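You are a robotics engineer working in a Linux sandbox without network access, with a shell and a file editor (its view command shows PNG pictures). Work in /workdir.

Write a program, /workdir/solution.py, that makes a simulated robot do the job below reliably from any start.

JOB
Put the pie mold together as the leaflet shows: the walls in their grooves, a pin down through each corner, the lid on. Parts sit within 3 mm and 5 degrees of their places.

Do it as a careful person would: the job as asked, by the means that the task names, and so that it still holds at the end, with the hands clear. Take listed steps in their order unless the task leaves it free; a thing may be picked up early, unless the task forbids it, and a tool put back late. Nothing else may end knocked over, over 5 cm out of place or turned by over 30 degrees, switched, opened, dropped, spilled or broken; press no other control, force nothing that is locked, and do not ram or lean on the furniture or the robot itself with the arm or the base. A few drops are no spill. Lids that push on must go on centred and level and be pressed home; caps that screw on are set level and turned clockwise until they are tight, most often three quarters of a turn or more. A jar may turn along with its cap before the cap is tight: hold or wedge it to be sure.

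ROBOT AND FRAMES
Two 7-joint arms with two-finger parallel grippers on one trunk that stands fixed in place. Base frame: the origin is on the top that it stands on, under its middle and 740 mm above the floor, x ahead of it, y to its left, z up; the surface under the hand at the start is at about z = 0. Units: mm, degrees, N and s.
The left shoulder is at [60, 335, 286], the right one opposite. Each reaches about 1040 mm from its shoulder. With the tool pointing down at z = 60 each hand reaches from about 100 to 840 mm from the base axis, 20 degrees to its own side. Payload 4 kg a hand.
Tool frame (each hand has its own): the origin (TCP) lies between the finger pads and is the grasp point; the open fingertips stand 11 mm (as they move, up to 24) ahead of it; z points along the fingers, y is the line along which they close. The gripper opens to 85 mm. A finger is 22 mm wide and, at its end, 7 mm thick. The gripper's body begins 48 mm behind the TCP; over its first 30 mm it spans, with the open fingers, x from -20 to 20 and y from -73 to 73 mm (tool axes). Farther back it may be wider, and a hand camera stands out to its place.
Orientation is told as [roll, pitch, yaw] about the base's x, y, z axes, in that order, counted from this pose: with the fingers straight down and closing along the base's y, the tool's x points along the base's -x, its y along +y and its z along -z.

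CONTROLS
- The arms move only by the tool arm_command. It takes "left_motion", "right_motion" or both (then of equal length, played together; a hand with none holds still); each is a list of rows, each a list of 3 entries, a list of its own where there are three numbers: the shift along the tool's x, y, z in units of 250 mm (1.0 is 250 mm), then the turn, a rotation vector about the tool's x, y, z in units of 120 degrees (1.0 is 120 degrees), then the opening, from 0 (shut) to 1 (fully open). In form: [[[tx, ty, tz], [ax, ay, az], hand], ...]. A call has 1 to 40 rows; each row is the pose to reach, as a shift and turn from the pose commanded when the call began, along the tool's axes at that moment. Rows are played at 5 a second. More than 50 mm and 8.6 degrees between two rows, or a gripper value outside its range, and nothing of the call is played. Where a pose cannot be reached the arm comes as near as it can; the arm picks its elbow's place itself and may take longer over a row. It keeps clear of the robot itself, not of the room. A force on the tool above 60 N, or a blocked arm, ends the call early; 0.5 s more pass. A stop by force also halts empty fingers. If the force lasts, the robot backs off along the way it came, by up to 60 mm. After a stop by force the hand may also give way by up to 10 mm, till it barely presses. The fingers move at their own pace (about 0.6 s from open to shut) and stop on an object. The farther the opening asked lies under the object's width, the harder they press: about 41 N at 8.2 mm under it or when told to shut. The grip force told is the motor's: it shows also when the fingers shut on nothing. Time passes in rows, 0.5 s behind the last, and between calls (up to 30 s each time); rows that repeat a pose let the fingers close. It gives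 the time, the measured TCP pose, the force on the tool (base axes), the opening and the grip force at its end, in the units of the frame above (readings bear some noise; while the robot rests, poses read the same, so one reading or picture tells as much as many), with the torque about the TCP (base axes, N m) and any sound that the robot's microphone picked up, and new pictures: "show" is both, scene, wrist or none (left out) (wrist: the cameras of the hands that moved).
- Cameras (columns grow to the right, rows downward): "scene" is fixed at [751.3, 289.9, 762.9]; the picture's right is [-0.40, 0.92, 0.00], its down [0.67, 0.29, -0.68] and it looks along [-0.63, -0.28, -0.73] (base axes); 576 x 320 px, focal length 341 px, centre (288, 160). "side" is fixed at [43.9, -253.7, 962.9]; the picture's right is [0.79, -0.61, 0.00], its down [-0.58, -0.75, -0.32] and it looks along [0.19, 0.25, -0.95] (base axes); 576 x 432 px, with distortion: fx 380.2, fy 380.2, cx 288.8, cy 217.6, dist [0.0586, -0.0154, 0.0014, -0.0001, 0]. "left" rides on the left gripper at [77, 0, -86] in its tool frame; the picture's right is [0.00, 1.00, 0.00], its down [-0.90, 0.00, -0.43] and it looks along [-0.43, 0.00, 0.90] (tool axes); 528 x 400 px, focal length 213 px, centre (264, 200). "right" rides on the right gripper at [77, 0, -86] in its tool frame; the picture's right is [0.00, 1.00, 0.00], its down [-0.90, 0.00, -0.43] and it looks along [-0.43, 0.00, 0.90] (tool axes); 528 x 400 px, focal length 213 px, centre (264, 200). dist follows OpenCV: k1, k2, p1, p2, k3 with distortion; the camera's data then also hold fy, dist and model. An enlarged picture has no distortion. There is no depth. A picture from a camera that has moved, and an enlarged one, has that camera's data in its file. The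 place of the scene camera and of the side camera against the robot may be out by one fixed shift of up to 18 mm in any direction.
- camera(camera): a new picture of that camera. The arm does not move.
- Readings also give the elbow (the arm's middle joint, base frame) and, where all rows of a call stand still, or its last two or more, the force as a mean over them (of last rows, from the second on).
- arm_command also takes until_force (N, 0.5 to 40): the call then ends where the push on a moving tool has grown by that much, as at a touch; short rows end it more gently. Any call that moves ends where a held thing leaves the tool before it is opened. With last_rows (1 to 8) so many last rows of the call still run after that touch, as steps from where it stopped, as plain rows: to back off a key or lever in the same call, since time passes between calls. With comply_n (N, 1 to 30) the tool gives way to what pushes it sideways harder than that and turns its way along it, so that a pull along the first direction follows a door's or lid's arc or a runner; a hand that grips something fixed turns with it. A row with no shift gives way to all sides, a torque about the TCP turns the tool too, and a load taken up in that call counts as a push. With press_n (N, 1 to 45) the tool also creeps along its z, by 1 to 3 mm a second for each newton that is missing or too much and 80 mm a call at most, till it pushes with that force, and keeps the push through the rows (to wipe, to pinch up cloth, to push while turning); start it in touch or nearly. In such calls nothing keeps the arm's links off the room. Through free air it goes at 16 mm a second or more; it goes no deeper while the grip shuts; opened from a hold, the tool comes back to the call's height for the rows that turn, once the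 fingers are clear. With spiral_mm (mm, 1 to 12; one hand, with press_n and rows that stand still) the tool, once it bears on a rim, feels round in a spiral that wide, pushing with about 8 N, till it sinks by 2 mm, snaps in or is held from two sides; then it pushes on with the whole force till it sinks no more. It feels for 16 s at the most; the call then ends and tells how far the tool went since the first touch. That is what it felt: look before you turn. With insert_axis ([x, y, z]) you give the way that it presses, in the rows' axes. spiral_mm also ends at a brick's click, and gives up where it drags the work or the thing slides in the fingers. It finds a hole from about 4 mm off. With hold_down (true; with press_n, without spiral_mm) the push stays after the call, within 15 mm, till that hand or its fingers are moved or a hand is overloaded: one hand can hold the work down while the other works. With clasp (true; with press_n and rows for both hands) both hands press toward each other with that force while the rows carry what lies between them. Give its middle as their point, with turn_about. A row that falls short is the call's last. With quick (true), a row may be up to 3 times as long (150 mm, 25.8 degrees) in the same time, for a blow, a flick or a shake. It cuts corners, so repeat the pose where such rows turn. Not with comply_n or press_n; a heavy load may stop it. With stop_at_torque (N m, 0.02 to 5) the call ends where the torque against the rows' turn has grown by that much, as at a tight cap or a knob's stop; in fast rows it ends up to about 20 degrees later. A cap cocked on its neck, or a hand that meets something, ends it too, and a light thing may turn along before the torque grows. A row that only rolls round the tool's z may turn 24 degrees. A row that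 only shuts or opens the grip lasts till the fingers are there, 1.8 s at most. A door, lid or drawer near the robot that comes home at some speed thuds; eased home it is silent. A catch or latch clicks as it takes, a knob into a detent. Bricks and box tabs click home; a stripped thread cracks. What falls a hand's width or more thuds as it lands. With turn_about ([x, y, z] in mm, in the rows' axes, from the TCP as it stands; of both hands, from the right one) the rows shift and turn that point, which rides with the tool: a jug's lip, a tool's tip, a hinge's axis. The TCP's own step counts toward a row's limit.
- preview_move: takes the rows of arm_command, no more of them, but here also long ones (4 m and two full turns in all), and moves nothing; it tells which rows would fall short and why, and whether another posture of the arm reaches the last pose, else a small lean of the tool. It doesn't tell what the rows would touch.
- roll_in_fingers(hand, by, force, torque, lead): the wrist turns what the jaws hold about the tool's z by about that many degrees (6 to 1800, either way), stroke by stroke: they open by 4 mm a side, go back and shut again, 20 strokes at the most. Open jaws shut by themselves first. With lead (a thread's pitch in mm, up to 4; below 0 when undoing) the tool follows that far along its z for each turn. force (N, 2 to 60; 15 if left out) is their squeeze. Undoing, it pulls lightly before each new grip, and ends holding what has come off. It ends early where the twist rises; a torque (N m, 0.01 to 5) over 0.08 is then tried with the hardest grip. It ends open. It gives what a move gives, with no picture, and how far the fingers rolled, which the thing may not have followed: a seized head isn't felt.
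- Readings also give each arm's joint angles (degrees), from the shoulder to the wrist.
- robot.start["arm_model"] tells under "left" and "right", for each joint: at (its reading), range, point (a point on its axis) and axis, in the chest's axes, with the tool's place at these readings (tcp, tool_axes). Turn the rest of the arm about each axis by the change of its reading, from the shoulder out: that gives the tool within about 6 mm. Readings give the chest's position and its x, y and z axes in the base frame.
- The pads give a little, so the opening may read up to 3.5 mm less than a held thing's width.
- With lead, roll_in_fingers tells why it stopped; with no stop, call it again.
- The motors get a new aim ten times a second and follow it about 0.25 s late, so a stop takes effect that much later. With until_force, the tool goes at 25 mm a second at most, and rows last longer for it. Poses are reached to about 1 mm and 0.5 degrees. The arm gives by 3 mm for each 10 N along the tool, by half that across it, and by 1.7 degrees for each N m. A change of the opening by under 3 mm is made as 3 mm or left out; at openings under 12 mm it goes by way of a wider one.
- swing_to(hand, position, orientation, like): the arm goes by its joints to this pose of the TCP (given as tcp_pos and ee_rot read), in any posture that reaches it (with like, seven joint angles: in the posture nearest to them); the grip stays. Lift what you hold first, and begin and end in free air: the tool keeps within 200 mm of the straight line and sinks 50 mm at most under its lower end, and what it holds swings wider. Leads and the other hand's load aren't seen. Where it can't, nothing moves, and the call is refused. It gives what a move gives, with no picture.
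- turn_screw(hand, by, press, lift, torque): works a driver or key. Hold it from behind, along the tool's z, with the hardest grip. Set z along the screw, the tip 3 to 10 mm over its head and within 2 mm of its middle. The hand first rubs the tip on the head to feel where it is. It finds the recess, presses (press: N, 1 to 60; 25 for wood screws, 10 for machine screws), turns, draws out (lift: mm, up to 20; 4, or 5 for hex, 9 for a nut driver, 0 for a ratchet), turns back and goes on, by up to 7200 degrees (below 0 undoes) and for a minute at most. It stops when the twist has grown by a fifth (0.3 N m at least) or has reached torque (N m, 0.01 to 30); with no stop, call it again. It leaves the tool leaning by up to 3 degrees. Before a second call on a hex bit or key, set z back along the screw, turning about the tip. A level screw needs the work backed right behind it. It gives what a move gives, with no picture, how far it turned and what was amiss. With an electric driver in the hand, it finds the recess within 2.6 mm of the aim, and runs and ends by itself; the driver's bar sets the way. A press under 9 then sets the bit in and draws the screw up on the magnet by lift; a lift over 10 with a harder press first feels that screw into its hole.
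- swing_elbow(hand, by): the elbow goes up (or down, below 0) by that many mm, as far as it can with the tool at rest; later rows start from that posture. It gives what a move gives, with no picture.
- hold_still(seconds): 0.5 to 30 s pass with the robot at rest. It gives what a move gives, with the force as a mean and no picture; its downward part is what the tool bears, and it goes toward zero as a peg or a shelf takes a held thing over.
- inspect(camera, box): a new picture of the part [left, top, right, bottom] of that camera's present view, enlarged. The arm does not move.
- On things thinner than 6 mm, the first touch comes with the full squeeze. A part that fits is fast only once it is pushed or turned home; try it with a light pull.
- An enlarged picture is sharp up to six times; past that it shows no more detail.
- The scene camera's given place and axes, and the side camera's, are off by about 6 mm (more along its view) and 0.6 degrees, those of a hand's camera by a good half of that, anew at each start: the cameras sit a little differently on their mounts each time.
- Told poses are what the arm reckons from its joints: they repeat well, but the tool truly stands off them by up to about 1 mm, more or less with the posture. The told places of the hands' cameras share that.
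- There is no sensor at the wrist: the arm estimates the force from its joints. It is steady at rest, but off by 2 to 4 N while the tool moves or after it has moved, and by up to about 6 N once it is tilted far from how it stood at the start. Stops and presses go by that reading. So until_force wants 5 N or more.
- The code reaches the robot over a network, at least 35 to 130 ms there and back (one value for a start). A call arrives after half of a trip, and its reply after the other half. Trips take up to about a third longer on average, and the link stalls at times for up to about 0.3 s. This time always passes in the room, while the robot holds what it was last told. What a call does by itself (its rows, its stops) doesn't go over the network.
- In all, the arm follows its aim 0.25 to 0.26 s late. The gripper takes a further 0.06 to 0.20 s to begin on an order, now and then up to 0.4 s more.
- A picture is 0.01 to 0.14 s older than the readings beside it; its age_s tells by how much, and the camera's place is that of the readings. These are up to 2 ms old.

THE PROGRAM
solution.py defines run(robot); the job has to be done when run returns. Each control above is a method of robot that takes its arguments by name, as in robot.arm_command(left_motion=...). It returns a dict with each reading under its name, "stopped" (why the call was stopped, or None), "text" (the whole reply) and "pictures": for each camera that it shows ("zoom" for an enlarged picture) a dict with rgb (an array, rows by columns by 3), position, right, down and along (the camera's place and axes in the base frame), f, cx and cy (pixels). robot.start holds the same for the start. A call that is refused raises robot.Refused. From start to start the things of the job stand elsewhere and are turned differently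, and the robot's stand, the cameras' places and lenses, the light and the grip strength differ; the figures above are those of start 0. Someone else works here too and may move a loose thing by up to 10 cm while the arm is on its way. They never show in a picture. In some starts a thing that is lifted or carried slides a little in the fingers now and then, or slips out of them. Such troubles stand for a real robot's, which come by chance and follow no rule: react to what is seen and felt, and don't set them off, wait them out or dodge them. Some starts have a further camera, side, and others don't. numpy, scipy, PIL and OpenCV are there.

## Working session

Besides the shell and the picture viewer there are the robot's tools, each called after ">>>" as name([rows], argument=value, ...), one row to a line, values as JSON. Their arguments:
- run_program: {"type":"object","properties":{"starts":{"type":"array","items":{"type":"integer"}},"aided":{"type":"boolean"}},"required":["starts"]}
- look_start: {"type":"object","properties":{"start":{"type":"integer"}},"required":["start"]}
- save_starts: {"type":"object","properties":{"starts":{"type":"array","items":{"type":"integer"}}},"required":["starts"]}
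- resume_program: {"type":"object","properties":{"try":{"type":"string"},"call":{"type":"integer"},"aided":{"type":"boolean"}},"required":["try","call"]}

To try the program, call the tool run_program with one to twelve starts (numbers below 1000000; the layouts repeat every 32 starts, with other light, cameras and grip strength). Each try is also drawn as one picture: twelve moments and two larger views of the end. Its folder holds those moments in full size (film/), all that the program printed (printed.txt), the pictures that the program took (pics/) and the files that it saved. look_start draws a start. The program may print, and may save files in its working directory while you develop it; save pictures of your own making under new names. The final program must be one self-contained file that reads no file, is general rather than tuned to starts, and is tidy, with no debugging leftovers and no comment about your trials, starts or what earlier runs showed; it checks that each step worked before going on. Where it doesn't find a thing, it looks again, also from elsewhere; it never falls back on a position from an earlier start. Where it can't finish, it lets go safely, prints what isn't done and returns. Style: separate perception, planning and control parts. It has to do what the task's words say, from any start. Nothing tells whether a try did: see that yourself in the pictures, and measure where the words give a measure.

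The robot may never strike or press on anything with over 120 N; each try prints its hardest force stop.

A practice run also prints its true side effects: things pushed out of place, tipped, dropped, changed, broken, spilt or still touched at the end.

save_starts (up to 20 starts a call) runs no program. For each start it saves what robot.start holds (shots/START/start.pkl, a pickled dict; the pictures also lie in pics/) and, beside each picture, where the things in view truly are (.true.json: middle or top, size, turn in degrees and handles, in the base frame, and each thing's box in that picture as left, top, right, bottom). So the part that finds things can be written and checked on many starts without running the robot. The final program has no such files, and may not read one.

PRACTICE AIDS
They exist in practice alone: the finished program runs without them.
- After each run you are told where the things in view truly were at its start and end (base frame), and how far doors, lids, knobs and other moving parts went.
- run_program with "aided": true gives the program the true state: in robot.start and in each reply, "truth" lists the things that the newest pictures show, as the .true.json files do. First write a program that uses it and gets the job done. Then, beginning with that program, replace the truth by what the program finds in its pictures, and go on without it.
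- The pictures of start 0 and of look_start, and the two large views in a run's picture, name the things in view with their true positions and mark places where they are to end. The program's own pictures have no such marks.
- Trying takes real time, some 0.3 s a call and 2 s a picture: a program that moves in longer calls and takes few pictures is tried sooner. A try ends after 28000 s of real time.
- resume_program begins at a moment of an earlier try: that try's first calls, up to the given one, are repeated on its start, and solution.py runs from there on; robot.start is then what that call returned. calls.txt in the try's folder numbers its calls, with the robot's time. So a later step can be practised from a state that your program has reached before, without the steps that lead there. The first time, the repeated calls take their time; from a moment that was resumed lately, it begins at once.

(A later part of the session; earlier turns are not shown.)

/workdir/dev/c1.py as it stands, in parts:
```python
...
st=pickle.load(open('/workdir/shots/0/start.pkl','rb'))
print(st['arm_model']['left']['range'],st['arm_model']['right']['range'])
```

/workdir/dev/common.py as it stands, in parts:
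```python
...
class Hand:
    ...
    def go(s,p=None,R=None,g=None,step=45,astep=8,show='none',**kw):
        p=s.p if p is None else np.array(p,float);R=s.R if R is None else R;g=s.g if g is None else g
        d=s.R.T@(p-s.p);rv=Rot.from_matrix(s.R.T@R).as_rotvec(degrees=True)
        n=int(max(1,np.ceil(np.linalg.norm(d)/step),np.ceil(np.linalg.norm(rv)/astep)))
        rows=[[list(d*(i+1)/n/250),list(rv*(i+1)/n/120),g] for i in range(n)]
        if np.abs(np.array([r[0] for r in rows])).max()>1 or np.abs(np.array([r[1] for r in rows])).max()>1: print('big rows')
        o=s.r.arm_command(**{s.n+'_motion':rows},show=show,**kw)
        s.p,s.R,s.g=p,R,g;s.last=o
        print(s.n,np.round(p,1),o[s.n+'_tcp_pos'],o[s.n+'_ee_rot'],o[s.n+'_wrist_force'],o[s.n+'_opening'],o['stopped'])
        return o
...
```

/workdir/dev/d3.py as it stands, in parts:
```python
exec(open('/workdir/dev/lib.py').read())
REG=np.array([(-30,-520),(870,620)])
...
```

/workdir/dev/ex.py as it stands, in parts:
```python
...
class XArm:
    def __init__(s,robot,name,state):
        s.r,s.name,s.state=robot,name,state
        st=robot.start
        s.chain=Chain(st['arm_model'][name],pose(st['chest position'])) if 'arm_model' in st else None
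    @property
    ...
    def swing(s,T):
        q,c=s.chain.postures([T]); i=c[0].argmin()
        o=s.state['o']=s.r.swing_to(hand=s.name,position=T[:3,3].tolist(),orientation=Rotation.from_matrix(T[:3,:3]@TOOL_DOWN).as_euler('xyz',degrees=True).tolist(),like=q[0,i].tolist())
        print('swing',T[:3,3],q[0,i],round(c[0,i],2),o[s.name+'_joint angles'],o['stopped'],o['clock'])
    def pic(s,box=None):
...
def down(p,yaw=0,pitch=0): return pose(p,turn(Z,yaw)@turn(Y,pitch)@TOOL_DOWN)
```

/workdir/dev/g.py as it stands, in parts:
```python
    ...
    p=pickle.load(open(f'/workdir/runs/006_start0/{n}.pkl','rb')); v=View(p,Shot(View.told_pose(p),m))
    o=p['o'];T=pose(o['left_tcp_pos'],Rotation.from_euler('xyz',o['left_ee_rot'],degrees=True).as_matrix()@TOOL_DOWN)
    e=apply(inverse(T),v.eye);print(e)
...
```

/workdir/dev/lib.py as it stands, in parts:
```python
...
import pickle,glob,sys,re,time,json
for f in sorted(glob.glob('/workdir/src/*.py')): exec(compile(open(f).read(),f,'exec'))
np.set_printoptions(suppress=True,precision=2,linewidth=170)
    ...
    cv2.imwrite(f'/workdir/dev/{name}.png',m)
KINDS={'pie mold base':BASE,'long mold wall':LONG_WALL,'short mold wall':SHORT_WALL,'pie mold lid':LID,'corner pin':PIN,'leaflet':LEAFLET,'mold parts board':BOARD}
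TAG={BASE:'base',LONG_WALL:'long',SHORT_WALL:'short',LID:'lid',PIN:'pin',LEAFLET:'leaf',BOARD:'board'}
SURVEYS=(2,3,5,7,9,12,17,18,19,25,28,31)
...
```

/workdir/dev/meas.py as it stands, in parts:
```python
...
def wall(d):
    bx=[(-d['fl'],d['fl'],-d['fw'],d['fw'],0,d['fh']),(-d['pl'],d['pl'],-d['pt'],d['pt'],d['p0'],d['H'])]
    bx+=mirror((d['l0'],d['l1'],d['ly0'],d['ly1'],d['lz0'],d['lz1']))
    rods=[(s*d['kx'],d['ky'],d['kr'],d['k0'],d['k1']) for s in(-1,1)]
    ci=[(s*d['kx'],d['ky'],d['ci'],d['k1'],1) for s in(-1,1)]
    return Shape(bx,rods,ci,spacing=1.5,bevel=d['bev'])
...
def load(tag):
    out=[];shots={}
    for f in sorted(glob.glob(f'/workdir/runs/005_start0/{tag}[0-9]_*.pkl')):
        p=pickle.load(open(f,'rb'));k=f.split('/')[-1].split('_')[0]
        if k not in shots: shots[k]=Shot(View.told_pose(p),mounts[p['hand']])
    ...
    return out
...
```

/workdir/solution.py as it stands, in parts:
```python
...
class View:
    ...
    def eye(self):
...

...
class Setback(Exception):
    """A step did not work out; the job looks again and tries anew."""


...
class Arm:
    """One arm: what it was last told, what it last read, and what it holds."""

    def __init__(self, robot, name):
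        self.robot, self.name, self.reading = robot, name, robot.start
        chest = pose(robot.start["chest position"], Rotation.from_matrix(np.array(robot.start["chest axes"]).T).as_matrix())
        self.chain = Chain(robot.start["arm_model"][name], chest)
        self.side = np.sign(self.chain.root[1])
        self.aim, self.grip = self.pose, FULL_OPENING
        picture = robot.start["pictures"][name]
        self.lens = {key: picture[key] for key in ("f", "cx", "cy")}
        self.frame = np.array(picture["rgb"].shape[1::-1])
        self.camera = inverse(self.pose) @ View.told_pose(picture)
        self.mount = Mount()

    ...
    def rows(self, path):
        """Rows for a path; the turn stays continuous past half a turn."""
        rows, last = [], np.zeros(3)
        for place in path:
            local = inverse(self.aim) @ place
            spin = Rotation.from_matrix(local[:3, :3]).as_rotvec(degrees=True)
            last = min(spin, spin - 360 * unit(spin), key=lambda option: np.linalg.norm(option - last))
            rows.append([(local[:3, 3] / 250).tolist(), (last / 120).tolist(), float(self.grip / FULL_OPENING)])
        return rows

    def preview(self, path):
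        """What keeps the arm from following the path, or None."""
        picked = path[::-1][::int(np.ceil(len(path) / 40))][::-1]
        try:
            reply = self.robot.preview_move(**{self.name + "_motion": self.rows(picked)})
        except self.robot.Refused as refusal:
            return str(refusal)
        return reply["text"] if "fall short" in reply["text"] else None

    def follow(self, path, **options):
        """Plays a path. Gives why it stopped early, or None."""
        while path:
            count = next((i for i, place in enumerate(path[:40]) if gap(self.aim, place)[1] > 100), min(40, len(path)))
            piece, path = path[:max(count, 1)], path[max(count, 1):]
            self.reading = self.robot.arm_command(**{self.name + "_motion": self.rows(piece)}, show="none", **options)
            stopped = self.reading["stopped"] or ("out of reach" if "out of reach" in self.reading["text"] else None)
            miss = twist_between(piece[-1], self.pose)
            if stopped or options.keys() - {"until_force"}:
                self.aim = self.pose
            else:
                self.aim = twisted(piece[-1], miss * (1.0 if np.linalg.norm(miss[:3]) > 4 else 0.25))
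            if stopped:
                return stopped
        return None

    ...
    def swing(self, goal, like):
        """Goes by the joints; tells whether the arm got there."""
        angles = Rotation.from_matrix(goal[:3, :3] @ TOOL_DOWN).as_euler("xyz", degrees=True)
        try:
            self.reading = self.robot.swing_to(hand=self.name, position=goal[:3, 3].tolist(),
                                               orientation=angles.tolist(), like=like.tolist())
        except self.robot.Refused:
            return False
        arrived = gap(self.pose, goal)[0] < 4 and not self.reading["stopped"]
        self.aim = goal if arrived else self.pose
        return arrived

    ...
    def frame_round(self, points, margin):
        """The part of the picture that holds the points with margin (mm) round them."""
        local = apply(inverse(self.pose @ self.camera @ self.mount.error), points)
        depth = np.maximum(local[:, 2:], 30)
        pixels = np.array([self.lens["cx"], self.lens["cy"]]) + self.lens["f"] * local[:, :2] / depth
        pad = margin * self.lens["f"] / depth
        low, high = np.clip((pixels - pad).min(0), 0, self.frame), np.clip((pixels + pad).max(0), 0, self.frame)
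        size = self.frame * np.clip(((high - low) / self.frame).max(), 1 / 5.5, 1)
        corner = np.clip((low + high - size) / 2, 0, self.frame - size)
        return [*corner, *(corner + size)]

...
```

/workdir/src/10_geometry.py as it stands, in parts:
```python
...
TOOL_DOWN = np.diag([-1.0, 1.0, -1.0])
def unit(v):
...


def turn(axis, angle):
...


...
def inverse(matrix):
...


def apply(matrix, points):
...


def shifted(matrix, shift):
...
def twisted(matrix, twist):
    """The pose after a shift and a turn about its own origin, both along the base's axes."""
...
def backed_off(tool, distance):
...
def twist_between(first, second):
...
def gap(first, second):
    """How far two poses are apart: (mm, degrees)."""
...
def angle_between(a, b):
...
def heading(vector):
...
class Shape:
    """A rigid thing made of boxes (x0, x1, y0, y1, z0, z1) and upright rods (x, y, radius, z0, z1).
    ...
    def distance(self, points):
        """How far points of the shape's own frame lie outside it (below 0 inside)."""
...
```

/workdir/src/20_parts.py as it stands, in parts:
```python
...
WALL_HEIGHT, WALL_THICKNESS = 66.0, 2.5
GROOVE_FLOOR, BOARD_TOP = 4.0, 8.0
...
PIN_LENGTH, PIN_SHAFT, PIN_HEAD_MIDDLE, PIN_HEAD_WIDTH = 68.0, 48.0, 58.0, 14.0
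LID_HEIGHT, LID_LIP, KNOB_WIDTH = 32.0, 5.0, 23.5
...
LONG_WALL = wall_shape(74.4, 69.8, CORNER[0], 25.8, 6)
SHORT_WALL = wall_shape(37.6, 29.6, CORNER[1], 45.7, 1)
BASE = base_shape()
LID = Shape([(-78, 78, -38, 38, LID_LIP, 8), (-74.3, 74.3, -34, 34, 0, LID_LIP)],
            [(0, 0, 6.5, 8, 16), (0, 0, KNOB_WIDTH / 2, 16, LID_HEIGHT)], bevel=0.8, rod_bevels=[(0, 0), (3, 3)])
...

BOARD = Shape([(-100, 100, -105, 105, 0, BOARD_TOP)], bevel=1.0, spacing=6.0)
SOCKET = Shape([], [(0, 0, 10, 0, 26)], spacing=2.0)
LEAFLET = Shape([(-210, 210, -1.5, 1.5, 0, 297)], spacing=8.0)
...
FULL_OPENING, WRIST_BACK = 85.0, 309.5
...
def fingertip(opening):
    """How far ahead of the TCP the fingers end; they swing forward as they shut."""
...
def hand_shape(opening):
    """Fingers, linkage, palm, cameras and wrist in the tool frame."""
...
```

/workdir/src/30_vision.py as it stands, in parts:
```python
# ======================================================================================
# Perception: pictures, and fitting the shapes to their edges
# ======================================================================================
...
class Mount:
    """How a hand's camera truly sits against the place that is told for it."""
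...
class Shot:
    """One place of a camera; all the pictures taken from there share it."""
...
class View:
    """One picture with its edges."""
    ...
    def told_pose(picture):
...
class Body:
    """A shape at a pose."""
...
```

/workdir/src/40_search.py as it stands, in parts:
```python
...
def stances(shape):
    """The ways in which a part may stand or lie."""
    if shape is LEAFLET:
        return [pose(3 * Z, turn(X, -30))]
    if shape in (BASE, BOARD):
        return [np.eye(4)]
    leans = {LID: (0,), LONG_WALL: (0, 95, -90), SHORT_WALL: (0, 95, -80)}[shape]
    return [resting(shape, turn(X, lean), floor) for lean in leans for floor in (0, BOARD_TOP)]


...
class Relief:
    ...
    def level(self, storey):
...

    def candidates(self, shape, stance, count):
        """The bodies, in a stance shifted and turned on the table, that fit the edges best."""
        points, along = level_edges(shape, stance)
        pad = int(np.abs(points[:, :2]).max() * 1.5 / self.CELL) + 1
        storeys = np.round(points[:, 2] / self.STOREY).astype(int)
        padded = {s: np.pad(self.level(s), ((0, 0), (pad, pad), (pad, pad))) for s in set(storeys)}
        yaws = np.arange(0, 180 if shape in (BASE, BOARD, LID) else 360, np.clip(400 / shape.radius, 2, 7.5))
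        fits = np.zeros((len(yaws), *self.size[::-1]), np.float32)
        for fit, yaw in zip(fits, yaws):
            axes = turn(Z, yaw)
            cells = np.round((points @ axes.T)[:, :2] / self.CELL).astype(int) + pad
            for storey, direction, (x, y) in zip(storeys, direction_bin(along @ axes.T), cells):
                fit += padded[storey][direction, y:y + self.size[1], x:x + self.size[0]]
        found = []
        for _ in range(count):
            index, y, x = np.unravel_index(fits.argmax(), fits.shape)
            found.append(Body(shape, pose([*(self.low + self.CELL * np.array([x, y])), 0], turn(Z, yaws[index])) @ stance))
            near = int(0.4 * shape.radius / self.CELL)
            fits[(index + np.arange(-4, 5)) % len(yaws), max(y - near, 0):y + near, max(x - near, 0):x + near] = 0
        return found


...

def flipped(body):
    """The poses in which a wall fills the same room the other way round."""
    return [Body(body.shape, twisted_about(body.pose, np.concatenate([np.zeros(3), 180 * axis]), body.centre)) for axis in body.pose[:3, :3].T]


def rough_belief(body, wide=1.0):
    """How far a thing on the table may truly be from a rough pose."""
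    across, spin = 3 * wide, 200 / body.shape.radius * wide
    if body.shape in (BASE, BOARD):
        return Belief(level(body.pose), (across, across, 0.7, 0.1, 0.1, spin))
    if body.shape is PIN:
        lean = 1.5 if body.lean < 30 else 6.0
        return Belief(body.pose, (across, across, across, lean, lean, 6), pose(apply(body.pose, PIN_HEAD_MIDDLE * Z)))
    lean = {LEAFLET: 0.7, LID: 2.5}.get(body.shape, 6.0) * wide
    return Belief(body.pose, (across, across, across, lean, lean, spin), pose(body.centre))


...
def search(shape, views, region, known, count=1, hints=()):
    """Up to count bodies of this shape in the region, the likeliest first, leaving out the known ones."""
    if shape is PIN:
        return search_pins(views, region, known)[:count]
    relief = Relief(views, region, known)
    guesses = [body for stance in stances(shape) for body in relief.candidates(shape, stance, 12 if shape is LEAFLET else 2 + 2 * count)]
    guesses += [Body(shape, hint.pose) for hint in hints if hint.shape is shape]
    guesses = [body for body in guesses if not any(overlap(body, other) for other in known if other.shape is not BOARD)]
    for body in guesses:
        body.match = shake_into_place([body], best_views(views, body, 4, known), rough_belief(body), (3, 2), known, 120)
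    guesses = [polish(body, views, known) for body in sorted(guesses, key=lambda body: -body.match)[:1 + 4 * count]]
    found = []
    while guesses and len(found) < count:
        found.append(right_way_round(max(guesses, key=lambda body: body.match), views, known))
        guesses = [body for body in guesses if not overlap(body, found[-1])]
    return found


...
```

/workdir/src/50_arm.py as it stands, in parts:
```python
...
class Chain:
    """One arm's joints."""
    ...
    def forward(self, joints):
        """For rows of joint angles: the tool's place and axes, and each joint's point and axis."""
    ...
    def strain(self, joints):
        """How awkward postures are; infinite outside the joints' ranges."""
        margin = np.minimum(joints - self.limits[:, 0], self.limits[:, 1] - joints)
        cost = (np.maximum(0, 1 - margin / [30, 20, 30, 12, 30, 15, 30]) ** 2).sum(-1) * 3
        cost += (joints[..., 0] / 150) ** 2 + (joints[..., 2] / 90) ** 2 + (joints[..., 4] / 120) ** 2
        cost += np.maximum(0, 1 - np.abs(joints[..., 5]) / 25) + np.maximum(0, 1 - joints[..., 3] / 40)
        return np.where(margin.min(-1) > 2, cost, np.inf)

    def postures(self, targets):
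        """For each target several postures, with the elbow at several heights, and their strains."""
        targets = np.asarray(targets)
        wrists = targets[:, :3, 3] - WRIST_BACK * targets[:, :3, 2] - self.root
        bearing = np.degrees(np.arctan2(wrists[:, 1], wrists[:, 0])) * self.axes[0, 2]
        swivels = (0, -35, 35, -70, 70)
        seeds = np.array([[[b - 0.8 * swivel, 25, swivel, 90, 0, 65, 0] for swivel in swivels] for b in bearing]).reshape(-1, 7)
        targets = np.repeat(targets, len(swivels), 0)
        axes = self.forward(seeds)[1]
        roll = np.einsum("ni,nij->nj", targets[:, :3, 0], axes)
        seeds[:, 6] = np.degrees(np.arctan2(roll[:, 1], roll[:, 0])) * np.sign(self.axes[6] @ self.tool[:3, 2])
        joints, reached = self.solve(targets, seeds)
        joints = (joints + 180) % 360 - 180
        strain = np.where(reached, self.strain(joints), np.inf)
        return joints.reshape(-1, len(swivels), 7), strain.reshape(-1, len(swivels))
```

```bash
cd /workdir; python - <<'E'
p='/workdir/src/40_search.py'
s=open(p).read()
s=s.replace("if shape in (BASE, BOARD):","if shape is BASE:").replace("(BASE, BOARD, LID)","(BASE, LID)").replace("if body.shape in (BASE, BOARD):","if body.shape is BASE:")
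s=s.replace("for other in known if other.shape is not BOARD)]","for other in known)]")
s=s.replace('''def flipped(body):''','''def plausible(body, known):
    """Whether the body rests on or near the table without cutting through it or the known bodies."""
    cloud = body.cloud
    cuts = [(other.shape.distance(apply(inverse(other.pose), cloud)) < min(-1.2, 2 - other.shape.spacing / 2)).mean()
            for other in known if other is not body and other.clearance(cloud) < 0]
    return -5 < cloud[:, 2].min() < 75 and sum(cuts) < 0.03 and not any(
        other.shape is LEAFLET and other.clearance(cloud) < 1 for other in known)


def flipped(body):''')
s=s.replace('''[:1 + 4 * count]]
    found = []''','''[:1 + 4 * count]]
    guesses = [body for body in guesses if shape is LEAFLET or plausible(body, known)]
    found = []''')
s=s.replace('''    def candidates(self''','''    def clutter(self, points):
        """The strongest edge on the table under any of the points."""
        cells = np.round((points[:, :2] - self.low) / self.CELL).astype(int)
        if (cells < 0).any() or (cells >= self.size).any():
            return 1.0
        return self.level(1)[:, cells[:, 1], cells[:, 0]].max()

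    def candidates(self''')
open(p,'w').write(s)
p='/workdir/src/20_parts.py'
s=open(p).read()
s=s.replace("BOARD = Shape([(-100, 100, -105, 105, 0, BOARD_TOP)], bevel=1.0, spacing=6.0)\n","")
s=s.replace("SOCKET = Shape([], [(0, 0, 10, 0, 26)], spacing=2.0)","SOCKET = Shape([], [(0, 0, 10, 0, 26)], spacing=2.5)")
open(p,'w').write(s)
p='/workdir/dev/lib.py'
s=open(p).read()
s=s.replace(",'mold parts board':BOARD","").replace(",BOARD:'board'","")
s=s.replace("for f in sorted(glob.glob('/workdir/src/*.py')):","for f in sorted(glob.glob('/workdir/src/[0-8]*.py')):")
open(p,'w').write(s)
p='/workdir/src/50_arm.py'
s=open(p).read()
s=s.replace("margin / [30, 20, 30, 12, 30, 15, 30]) ** 2).sum(-1) * 3","margin / [30, 20, 30, 12, 30, 15, 50]) ** 2).sum(-1) * 3")
s=s.replace('''    def postures(self, targets):
        """For each target several postures, with the elbow at several heights, and their strains."""''','''    def postures(self, targets, swivels=(0,)):
        """For each target the easiest posture, with the elbow swung out by one of swivels, and its strain."""''')
s=s.replace("        swivels = (0, -35, 35, -70, 70)\n","")
s=s.replace('''        strain = np.where(reached, self.strain(joints), np.inf)
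        return joints.reshape(-1, len(swivels), 7), strain.reshape(-1, len(swivels))''','''        strain = np.where(reached, self.strain(joints), np.inf).reshape(-1, len(swivels))
        return joints.reshape(-1, len(swivels), 7)[np.arange(len(strain)), strain.argmin(1)], strain.min(1)

    def poses(self, joints):
        return [pose(place, axes) for place, axes in zip(*self.forward(np.atleast_2d(joints))[:2])]''')
open(p,'w').write(s)
E
cat > src/55_plan.py <<'E'
# ======================================================================================
# Planning: grasps, viewpoints and routes
# ======================================================================================

CRUISE = 108.0


def tool_down(position=(0, 0, 0), yaw=0.0, pitch=0.0):
    return pose(position, turn(Z, yaw) @ turn(Y, pitch) @ TOOL_DOWN)


def straight(start, goal, step=45.0, spin_step=8.0):
    """Poses from start (left out) to goal, close enough together for rows."""
    twist = twist_between(start, goal)
    count = int(max(1, np.ceil(np.linalg.norm(twist[:3]) / step), np.ceil(np.linalg.norm(twist[3:]) / spin_step)))
    return [twisted(start, twist * (i + 1) / count) for i in range(count)]


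class Room:
    """The things that a hand and its load have to keep clear of."""

    def __init__(self, bodies):
        self.points = np.vstack([body.cloud for body in bodies])

    def clearance(self, tools, opening, load=None):
        """The least clearance over the tool's poses; load is a body in the tool's frame."""
        riders = [Body(hand_shape(round(opening)), np.eye(4))] + ([load] if load else [])
        return min(Body(rider.shape, tool @ rider.pose).clearance(self.points) for tool in tools for rider in riders)


def lowest(tool, opening, load=None):
    """The height of the lowest point of a hand and its load."""
    riders = [Body(hand_shape(round(opening)), np.eye(4))] + ([load] if load else [])
    return min(apply(tool @ rider.pose, rider.shape.skeleton)[:, 2].min() for rider in riders)


def crowding(clearance):
    """What it costs to come this near to something."""
    return np.inf if clearance < 1.5 else 40 / clearance ** 1.3


class Grasp:
    """Where the tool stands in a part's frame, how wide the part is there, and how far the fingers open."""

    def __init__(self, pads, approach, closing, depth, width, opening, cost=0.0):
        """pads is the point between the pads, depth how far the fingertips reach past it."""
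        axes = np.stack([np.cross(closing, approach), closing, approach], 1)
        self.tool = pose(pads + (depth - fingertip(width)) * approach, axes)
        self.width, self.opening, self.cost = width, opening, cost


def top_grasps(shape, offsets, pitches):
    """Grasps of a wall by its upper edge."""
    return [Grasp(np.array([offset, 0, WALL_HEIGHT - 11]), turn(Y, pitch) @ -Z, side * Y, 11, WALL_THICKNESS, opening,
                  abs(offset) / 25 + abs(pitch) / 20 + (34 - opening) / 30)
            for offset in offsets for pitch in pitches for side in (1, -1) for opening in (34, 22)]


def flat_grasps(wall):
    """Grasps of a lying wall by two opposite edges that leave its upper edge free for the other hand."""
    approach = -np.sign(wall.pose[2, 1]) * Y
    if wall.shape is SHORT_WALL:
        return [Grasp(height * Z, approach, side * X, 7, 2 * SHORT_WALL.half_plate, FULL_OPENING, abs(height - 26) / 20)
                for height in (26, 18) for side in (1, -1)]
    return [Grasp(np.array([offset, 0, WALL_HEIGHT / 2]), approach, side * Z, 7, WALL_HEIGHT, 79, abs(offset) / 25)
            for offset in (-42, -30, 30, 42) for side in (1, -1)]


def grasps(part):
    """The ways to take a part so that it can go straight to its place."""
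    if part.shape is LONG_WALL:
        return top_grasps(LONG_WALL, (0, -25, 25), (0, -20, 20))
    if part.shape is SHORT_WALL:
        return top_grasps(SHORT_WALL, (0,), (0, -12, 12, -24, 24))
    if part.shape is LID:
        return [Grasp((LID_HEIGHT - 8) * Z, -Z, turn(Z, yaw) @ Y, 10, KNOB_WIDTH, 50, 0.3 * (yaw % 90 != 0)) for yaw in range(0, 360, 45)]
    if part.lean < 30:
        return [Grasp((PIN_LENGTH - 7) * Z, -Z, turn(Z, yaw) @ Y, 7, PIN_HEAD_WIDTH, 38) for yaw in range(0, 360, 30)]
    across = unit(np.cross(part.pose[2, :3], Z))
    return [Grasp(PIN_HEAD_MIDDLE * Z, turn(across, -pitch) @ -Z, side * across, 3, PIN_HEAD_WIDTH, 34, abs(pitch - 50) / 20)
            for pitch in (40, 50, 60) for side in (1, -1)]


def reaching_costs(arm, tools):
    """The strain of taking each pose and one above it, and the postures for the poses."""
    joints, strain = arm.chain.postures([*tools, *(shifted(tool, 90 * Z) for tool in tools)])
    return strain.reshape(2, -1).max(0), joints[:len(tools)]


def picking_cost(tool, grasp, room):
    way = [backed_off(tool, distance) for distance in (0, 20, 45, 90)]
    return grasp.cost + crowding(min(room.clearance(way, grasp.opening), room.clearance(way[:1], grasp.width) + 1))


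def placing_cost(tool, grasp, room):
    return crowding(room.clearance([tool, shifted(tool, 25 * Z), shifted(tool, 90 * Z)], grasp.width + 16))


def cheapest(options, dear_cost):
    """The least of options (cost, ...) once dear_cost, which is never below 0, is added; None if all are barred."""
    best, least = None, np.inf
    for cost, *option in sorted(options, key=lambda option: option[0]):
        if cost >= least:
            break
        total = cost + dear_cost(*option)
        if total < least:
            best, least = option, total
    return None if best is None else (least, *best)


def plan_transfer(part, goals, arms, room):
    """(cost, arm, grasp, goal) for taking the part to one of the goals, or None."""
    ways, options = grasps(part), []
    picks = [picking_cost(part.pose @ grasp.tool, grasp, room) for grasp in ways]
    pairs = [(i, goal) for i in range(len(ways)) if np.isfinite(picks[i]) for goal in goals]
    for arm in arms if pairs else ():
        at_pick, pick_joints = reaching_costs(arm, [part.pose @ grasp.tool for grasp in ways])
        at_goal, goal_joints = reaching_costs(arm, [goal @ ways[i].tool for i, goal in pairs])
        for (i, goal), strain, joints in zip(pairs, at_goal, goal_joints):
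            effort = np.abs(joints - pick_joints[i]).max() / 200 + 0.7 * arm.parked
            options.append((picks[i] + at_pick[i] + strain + effort, arm, ways[i], goal))
    return cheapest(options, lambda arm, grasp, goal: placing_cost(goal @ grasp.tool, grasp, room))


def plan_delivery(arm, goals, room):
    """The goal that the arm best brings its load to, or None."""
    tools = [goal @ inverse(arm.load.pose) for goal in goals]
    strains, joints = reaching_costs(arm, tools)
    options = [(strain + np.abs(posture - arm.joints).max() / 200, goal, tool)
               for strain, posture, goal, tool in zip(strains, joints, goals, tools)]
    best = cheapest(options, lambda goal, tool: placing_cost(tool, arm.grasp, room))
    return best and best[1]


def plan_handover(wall, goals, arms, room):
    """(cost, giver, its grasp, the wall's pose as the hands meet, taker, its grasp) for a lying wall, or None."""
    options = []
    for (giver, taker), hold in itertools.product(itertools.permutations(arms), flat_grasps(wall)):
        tool = wall.pose @ hold.tool
        cost = reaching_costs(giver, [tool])[0][0] + picking_cost(tool, hold, room) + 0.3 * giver.parked
        if not np.isfinite(cost):
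            continue
        offset = 0 if wall.shape is SHORT_WALL else hold.tool[0, 3] - 52 * np.sign(hold.tool[0, 3])
        takes = [grasp for grasp in top_grasps(wall.shape, (offset,), (0,)) if grasp.opening > 30]
        meetings = []
        for x, bearing in itertools.product((270, 340), (-25, 0, 25)):
            away = turn(Z, bearing) @ (-giver.side * Y)
            up, facing = unit(away + Z), unit(away - Z) * hold.tool[1, 2]
            meetings.append(pose((x, 0, 190), np.stack([np.cross(facing, up), facing, up], 1)))
        giving = reaching_costs(giver, [meeting @ hold.tool for meeting in meetings])[0]
        for take in takes:
            hands = Room([Body(hand_shape(round(FULL_OPENING)), hold.tool)]).clearance([take.tool], take.opening)
            onward = min(reaching_costs(taker, [goal @ take.tool for goal in goals])[0].min(), 5.0)
            taking = reaching_costs(taker, [backed_off(meeting @ take.tool, 40) for meeting in meetings])[0]
            options += [(cost + take.cost + crowding(hands) + onward + strain, giver, hold, meeting, taker, take)
                        for strain, meeting in zip(giving + taking, meetings)]

    def crowded(giver, hold, meeting, taker, take):
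        return crowding(room.clearance([backed_off(meeting @ grasp.tool, back) for grasp in (hold, take) for back in (0, 90)], 60) - 10)

    return cheapest(options, crowded)


def plan_viewpoint(arm, eyes, points, room):
    """A tool pose that has the camera at one of the eyes (the earlier the better), seeing the points; or None."""
    turns = [tool_down(yaw=yaw, pitch=pitch) for yaw in range(0, 360, 30) for pitch in (-15, 0, 15)]
    tools = [shifted(tool, eye - (tool @ arm.camera)[:3, 3]) for eye in eyes for tool in turns]
    joints, strains = arm.chain.postures(tools)
    options = []
    for index, (tool, posture, strain) in enumerate(zip(tools, joints, strains)):
        pixels = arm.pixels(tool, points)[0] / arm.frame
        seen = ((pixels > 0.02) & (pixels < [0.98, 0.57])).all(1).mean()
        effort = 0 if arm.parked else np.abs(posture - arm.joints).max() / 100
        options.append((strain + effort + 8 * (1 - seen) + 0.6 * (index // len(turns)), tool))
    best = cheapest(options, lambda tool: crowding(room.clearance([tool], FULL_OPENING) - 15))
    return best and best[1]


def lean_and_yaw(tool):
    """A tool's orientation as the shortest lean from straight down (a rotation vector) and a yaw."""
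    lean = unit(np.cross(-Z, tool[:3, 2])) * angle_between(-Z, tool[:3, 2])
    upright = Rotation.from_rotvec(-lean, degrees=True).as_matrix() @ tool[:3, :3] @ TOOL_DOWN
    return lean, heading(upright[:, 0])


def cruise(start, goal, stops, extra_turn, floor, opening, load):
    """A path over the stops (x, y) with everything above floor: up, across while turning, and down."""
    (lean_a, yaw_a), (lean_b, yaw_b) = lean_and_yaw(start), lean_and_yaw(goal)
    spin = (yaw_b - yaw_a + 180) % 360 - 180
    spin -= extra_turn * 360 * np.sign(spin)
    corners = np.array([start[:2, 3], *stops, goal[:2, 3]])
    covered = np.concatenate([[0], np.cumsum(np.linalg.norm(np.diff(corners, axis=0), axis=1) + 1e-6)])
    count = int(max(covered[-1] / 40, abs(start[2, 3] - goal[2, 3]) / 40, (abs(spin) + np.linalg.norm(lean_b - lean_a)) / 7.5)) + 1
    path = [start]
    for share in np.linspace(0, 1, count + 1):
        axes = Rotation.from_rotvec(lean_a + share * (lean_b - lean_a), degrees=True).as_matrix() @ turn(Z, yaw_a + share * spin) @ TOOL_DOWN
        place = [np.interp(share * covered[-1], covered, column) for column in corners.T]
        tool = pose([*place, start[2, 3] + share * (goal[2, 3] - start[2, 3])], axes)
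        tool = shifted(tool, max(0, floor - lowest(tool, opening, load)) * Z)
        path += straight(path[-1], tool) if sum(gap(path[-1], tool)) > 0.5 else []
    return path[1:] + straight(path[-1], goal)


def plan_routes(arm, goal, room):
    """Paths from where the arm is to the goal that are clear and keep its joints easy, the best first."""
    middle = (arm.aim[:2, 3] + goal[:2, 3]) / 2
    detours = [[], [middle + 90 * unit(middle - arm.chain.root[:2])], [(290, 0)], [(360, 120 * arm.side)]]
    for limit, floor, stops, extra_turn in itertools.product((5, 15), (CRUISE, 190, 290), detours, (0, 1)):
        path = cruise(arm.aim, goal, stops, extra_turn, floor, arm.opening, arm.load)
        joints, strains = arm.chain.postures([arm.aim, *path])
        smooth = np.abs(np.diff(np.vstack([arm.joints, joints])[:, 6])).max() < 100
        if smooth and strains[1:].max() < max(limit, strains[0], strains[-1]) + 0.5 and np.isfinite(strains[1:]).all():
            high = [tool for tool in path if lowest(tool, arm.opening, arm.load) > CRUISE - 1]
            needed = min(15, *(room.clearance([tool], arm.opening, arm.load) - 1 for tool in high[:1] + high[-1:])) if high else 0
            if not high or room.clearance(high, arm.opening, arm.load) >= needed:
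                yield path
E
cat > src/60_control.py <<'E'
# ======================================================================================
# Control: moving one arm and its camera
# ======================================================================================

PARKED_JOINTS = np.array([0.0, 0, 0, 38, 0, 108, 0])


class Setback(Exception):
    """A step did not work out; the job looks again and tries anew."""


class Arm:
    """One arm: what it was last told, what it last read, and what it holds."""

    def __init__(self, robot, name):
        self.robot, self.name, self.reading = robot, name, robot.start
        chest = pose(robot.start["chest position"], Rotation.from_matrix(np.array(robot.start["chest axes"]).T).as_matrix())
        self.chain = Chain(robot.start["arm_model"][name], chest)
        self.side = np.sign(self.chain.root[1])
        self.aim, self.grip, self.parked = self.pose, FULL_OPENING, False
        self.load, self.grasp = None, None
        picture = robot.start["pictures"][name]
        self.focal, self.middle = picture["f"], np.array([picture["cx"], picture["cy"]])
        self.frame = np.array(picture["rgb"].shape[1::-1])
        self.camera = inverse(self.pose) @ View.told_pose(picture)
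        self.mount = Mount()

    @property
    def pose(self):
        axes = Rotation.from_euler("xyz", self.reading[self.name + "_ee_rot"], degrees=True).as_matrix()
        return pose(self.reading[self.name + "_tcp_pos"], axes @ TOOL_DOWN)

    @property
    def opening(self):
        return max(self.reading[self.name + "_opening"], 0.0)

    @property
    def force(self):
        return np.array(self.reading[self.name + "_wrist_force"])

    @property
    def joints(self):
        return np.array(self.reading[self.name + "_joint angles"])

    @property
    def hand(self):
        return Body(hand_shape(round(self.opening)), self.pose)

    @property
    def carried(self):
        """The load where it now is."""
        return Body(self.load.shape, self.pose @ self.load.pose)

    def rows(self, path):
        """Rows for a path; the turn stays continuous past half a turn."""
        rows, last = [], np.zeros(3)
        for place in path:
            local = inverse(self.aim) @ place
            spin = Rotation.from_matrix(local[:3, :3]).as_rotvec(degrees=True)
            last = min(spin, spin - 360 * unit(spin), key=lambda option: np.linalg.norm(option - last))
            rows.append([(local[:3, 3] / 250).tolist(), (last / 120).tolist(), float(self.grip / FULL_OPENING)])
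        return rows

    def can_follow(self, path):
        picked = path[::-1][::int(np.ceil(len(path) / 40))][::-1]
        try:
            reply = self.robot.preview_move(**{self.name + "_motion": self.rows(picked)})
        except self.robot.Refused as refusal:
            log("   preview refused", refusal)  # DEV
            return False
        if "fall short" in reply["text"]: log("   preview", reply["text"][:200], self.joints.round(), path[-1][:3, 3].round())  # DEV
        return "fall short" not in reply["text"]

    def follow(self, path, **options):
        """Plays a path. Gives why it stopped early, or None."""
        while path:
            count = next((i for i, place in enumerate(path[:40]) if gap(self.aim, place)[1] > 100), min(40, len(path)))
            piece, path = path[:max(count, 1)], path[max(count, 1):]
            self.reading = self.robot.arm_command(**{self.name + "_motion": self.rows(piece)}, show="none", **options)
            stopped = self.reading["stopped"] or ("out of reach" if "out of reach" in self.reading["text"] else None)
            miss = twist_between(piece[-1], self.pose)
            if stopped or options.keys() - {"until_force"}:
                self.aim = self.pose
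            else:
                self.aim = twisted(piece[-1], miss * (1.0 if np.linalg.norm(miss[:3]) > 4 else 0.25))
            if stopped:
                return stopped
        return None

    def move(self, goal, step=45.0):
        """Goes straight to the goal, through free air."""
        stopped = self.follow(straight(self.aim, goal, step))
        if stopped:
            raise Setback(f"the {self.name} arm was stopped: {stopped}")

    def feel(self, goal, step=2.0, force=8.0):
        """Creeps toward the goal. Tells whether it touched something on the way."""
        stopped = self.follow(straight(self.aim, goal, step), until_force=force)
        log("   feel", stopped, twist_between(goal, self.pose)[:3].round(1), self.force)  # DEV
        return stopped is not None

    def settle(self, goal, tolerance=(0.3, 0.15)):
        """Goes to the goal and takes out what the arm is still off by."""
        self.move(goal, 15.0)
        for _ in range(3):
            if (np.array(gap(self.pose, goal)) < tolerance).all():
                break
            self.aim = self.pose
            self.move(goal)

    def set_grip(self, opening):
        self.grip = float(np.clip(opening, 0, FULL_OPENING))
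        self.follow([self.aim] * 5)

    def swing(self, goal, like):
        """Goes by the joints; tells whether the arm got there."""
        angles = Rotation.from_matrix(goal[:3, :3] @ TOOL_DOWN).as_euler("xyz", degrees=True)
        try:
            self.reading = self.robot.swing_to(hand=self.name, position=goal[:3, 3].tolist(),
                                               orientation=angles.tolist(), like=like.tolist())
        except self.robot.Refused as refusal:
            log("   swing refused", self.name, refusal, self.joints.round(), like.round())  # DEV
            return False
        arrived = gap(self.pose, goal)[0] < 4 and not self.reading["stopped"]
        if not arrived: log("   swing failed", self.name, self.reading["text"][:200])  # DEV
        self.aim = goal if arrived else self.pose
        return arrived

    def rise(self, height):
        """Lifts the hand and its load straight up until all is above the height."""
        lift = height - lowest(self.aim, self.opening, self.load)
        if lift > 1:
            self.follow(straight(self.aim, shifted(self.aim, lift * Z)))

    def change_posture(self, goal, room):
        """Swings, high over the table, into the posture that suits the goal."""
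        (posture,), _ = self.chain.postures([goal])
        if not self.parked:
            self.rise(300)
        for x, y in ((310, 200 * self.side), (330, 60 * self.side), (380, 300 * self.side)):
            tools = [tool_down((x, y, 400 if self.load else 340), yaw) for yaw in range(0, 360, 15)]
            joints, strains = self.chain.postures(tools)
            best = np.argmin(strains + np.abs(joints[:, 6] - posture[6]) / 30)
            if room.clearance([tools[best]], self.opening, self.load) > 20 and self.swing(tools[best], joints[best]):
                self.parked = False
                return
        raise Setback(f"the {self.name} arm finds no way to its work")

    def travel(self, goal, room):
        """Goes to a goal in free air, round whatever is in the way."""
        for fresh_posture in (self.parked, True):
            if fresh_posture:
                self.change_posture(goal, room)
            for path in itertools.islice(plan_routes(self, goal, room), 4):
                if self.can_follow(path):
                    stopped = self.follow(path)
                    log("  travel", self.name, len(path), goal[:3, 3].round(), self.joints.round(), stopped or "")  # DEV
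                    if stopped:
                        raise Setback(f"the {self.name} arm was stopped: {stopped}")
                    return
        raise Setback(f"the {self.name} arm finds no route")

    def park(self, room):
        """Folds the arm up, out of the other's way."""
        if not self.parked:
            self.rise(300)
            joints = PARKED_JOINTS + [0, 0, 0, 0, 0, 0, np.clip(self.joints[6], -90, 90)]
            goal = self.chain.poses(joints)[0]
            if not self.swing(goal, joints):
                self.change_posture(tool_down((330, 200 * self.side, 340), 150 * self.side), room)
                if not self.swing(goal, joints):
                    raise Setback(f"the {self.name} arm cannot be folded up")
            self.parked = True

    def pixels(self, tool, points):
        """Where the points show in the camera's whole picture with the tool at a pose, and their depths."""
        local = apply(inverse(tool @ self.camera @ self.mount.error), points)
        depth = np.maximum(local[:, 2:], 30)
        return self.middle + self.focal * local[:, :2] / depth, depth

    def frame_round(self, points, margin):
        """The part of the picture that holds the points with margin (mm) round them."""
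        pixels, depth = self.pixels(self.pose, points)
        pad = margin * self.focal / depth
        low, high = np.clip((pixels - pad).min(0), 0, self.frame), np.clip((pixels + pad).max(0), 0, self.frame)
        size = self.frame * np.clip(((high - low) / self.frame).max(), 1 / 5.5, 1)
        corner = np.clip((low + high - size) / 2, 0, self.frame - size)
        return [*corner, *(corner + size)]

    def pictures(self, boxes):
        """Views of parts of the camera's picture, once the arm rests."""
        self.reading = self.robot.hold_still(seconds=0.5)
        views, shot = [], None
        for box in boxes:
            picture = self.robot.inspect(camera=self.name, box=[int(round(edge)) for edge in box])["pictures"]["zoom"]
            shot = shot or Shot(View.told_pose(picture), self.mount, [self.hand])
            views.append(View(picture, shot))
        return views

    def look_at(self, *point_sets, margin=12.0):
        return self.pictures([self.frame_round(points, margin) for points in point_sets])

    def look_round(self):
        """Views of all that the fingers leave free, and of the whole picture."""
        return self.pictures([np.tile(self.frame, 2) * box for box in ((0, 0, 0.59, 0.59), (0.41, 0, 1, 0.59), (0, 0, 1, 1))])
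E
```

```text
(no output)
```

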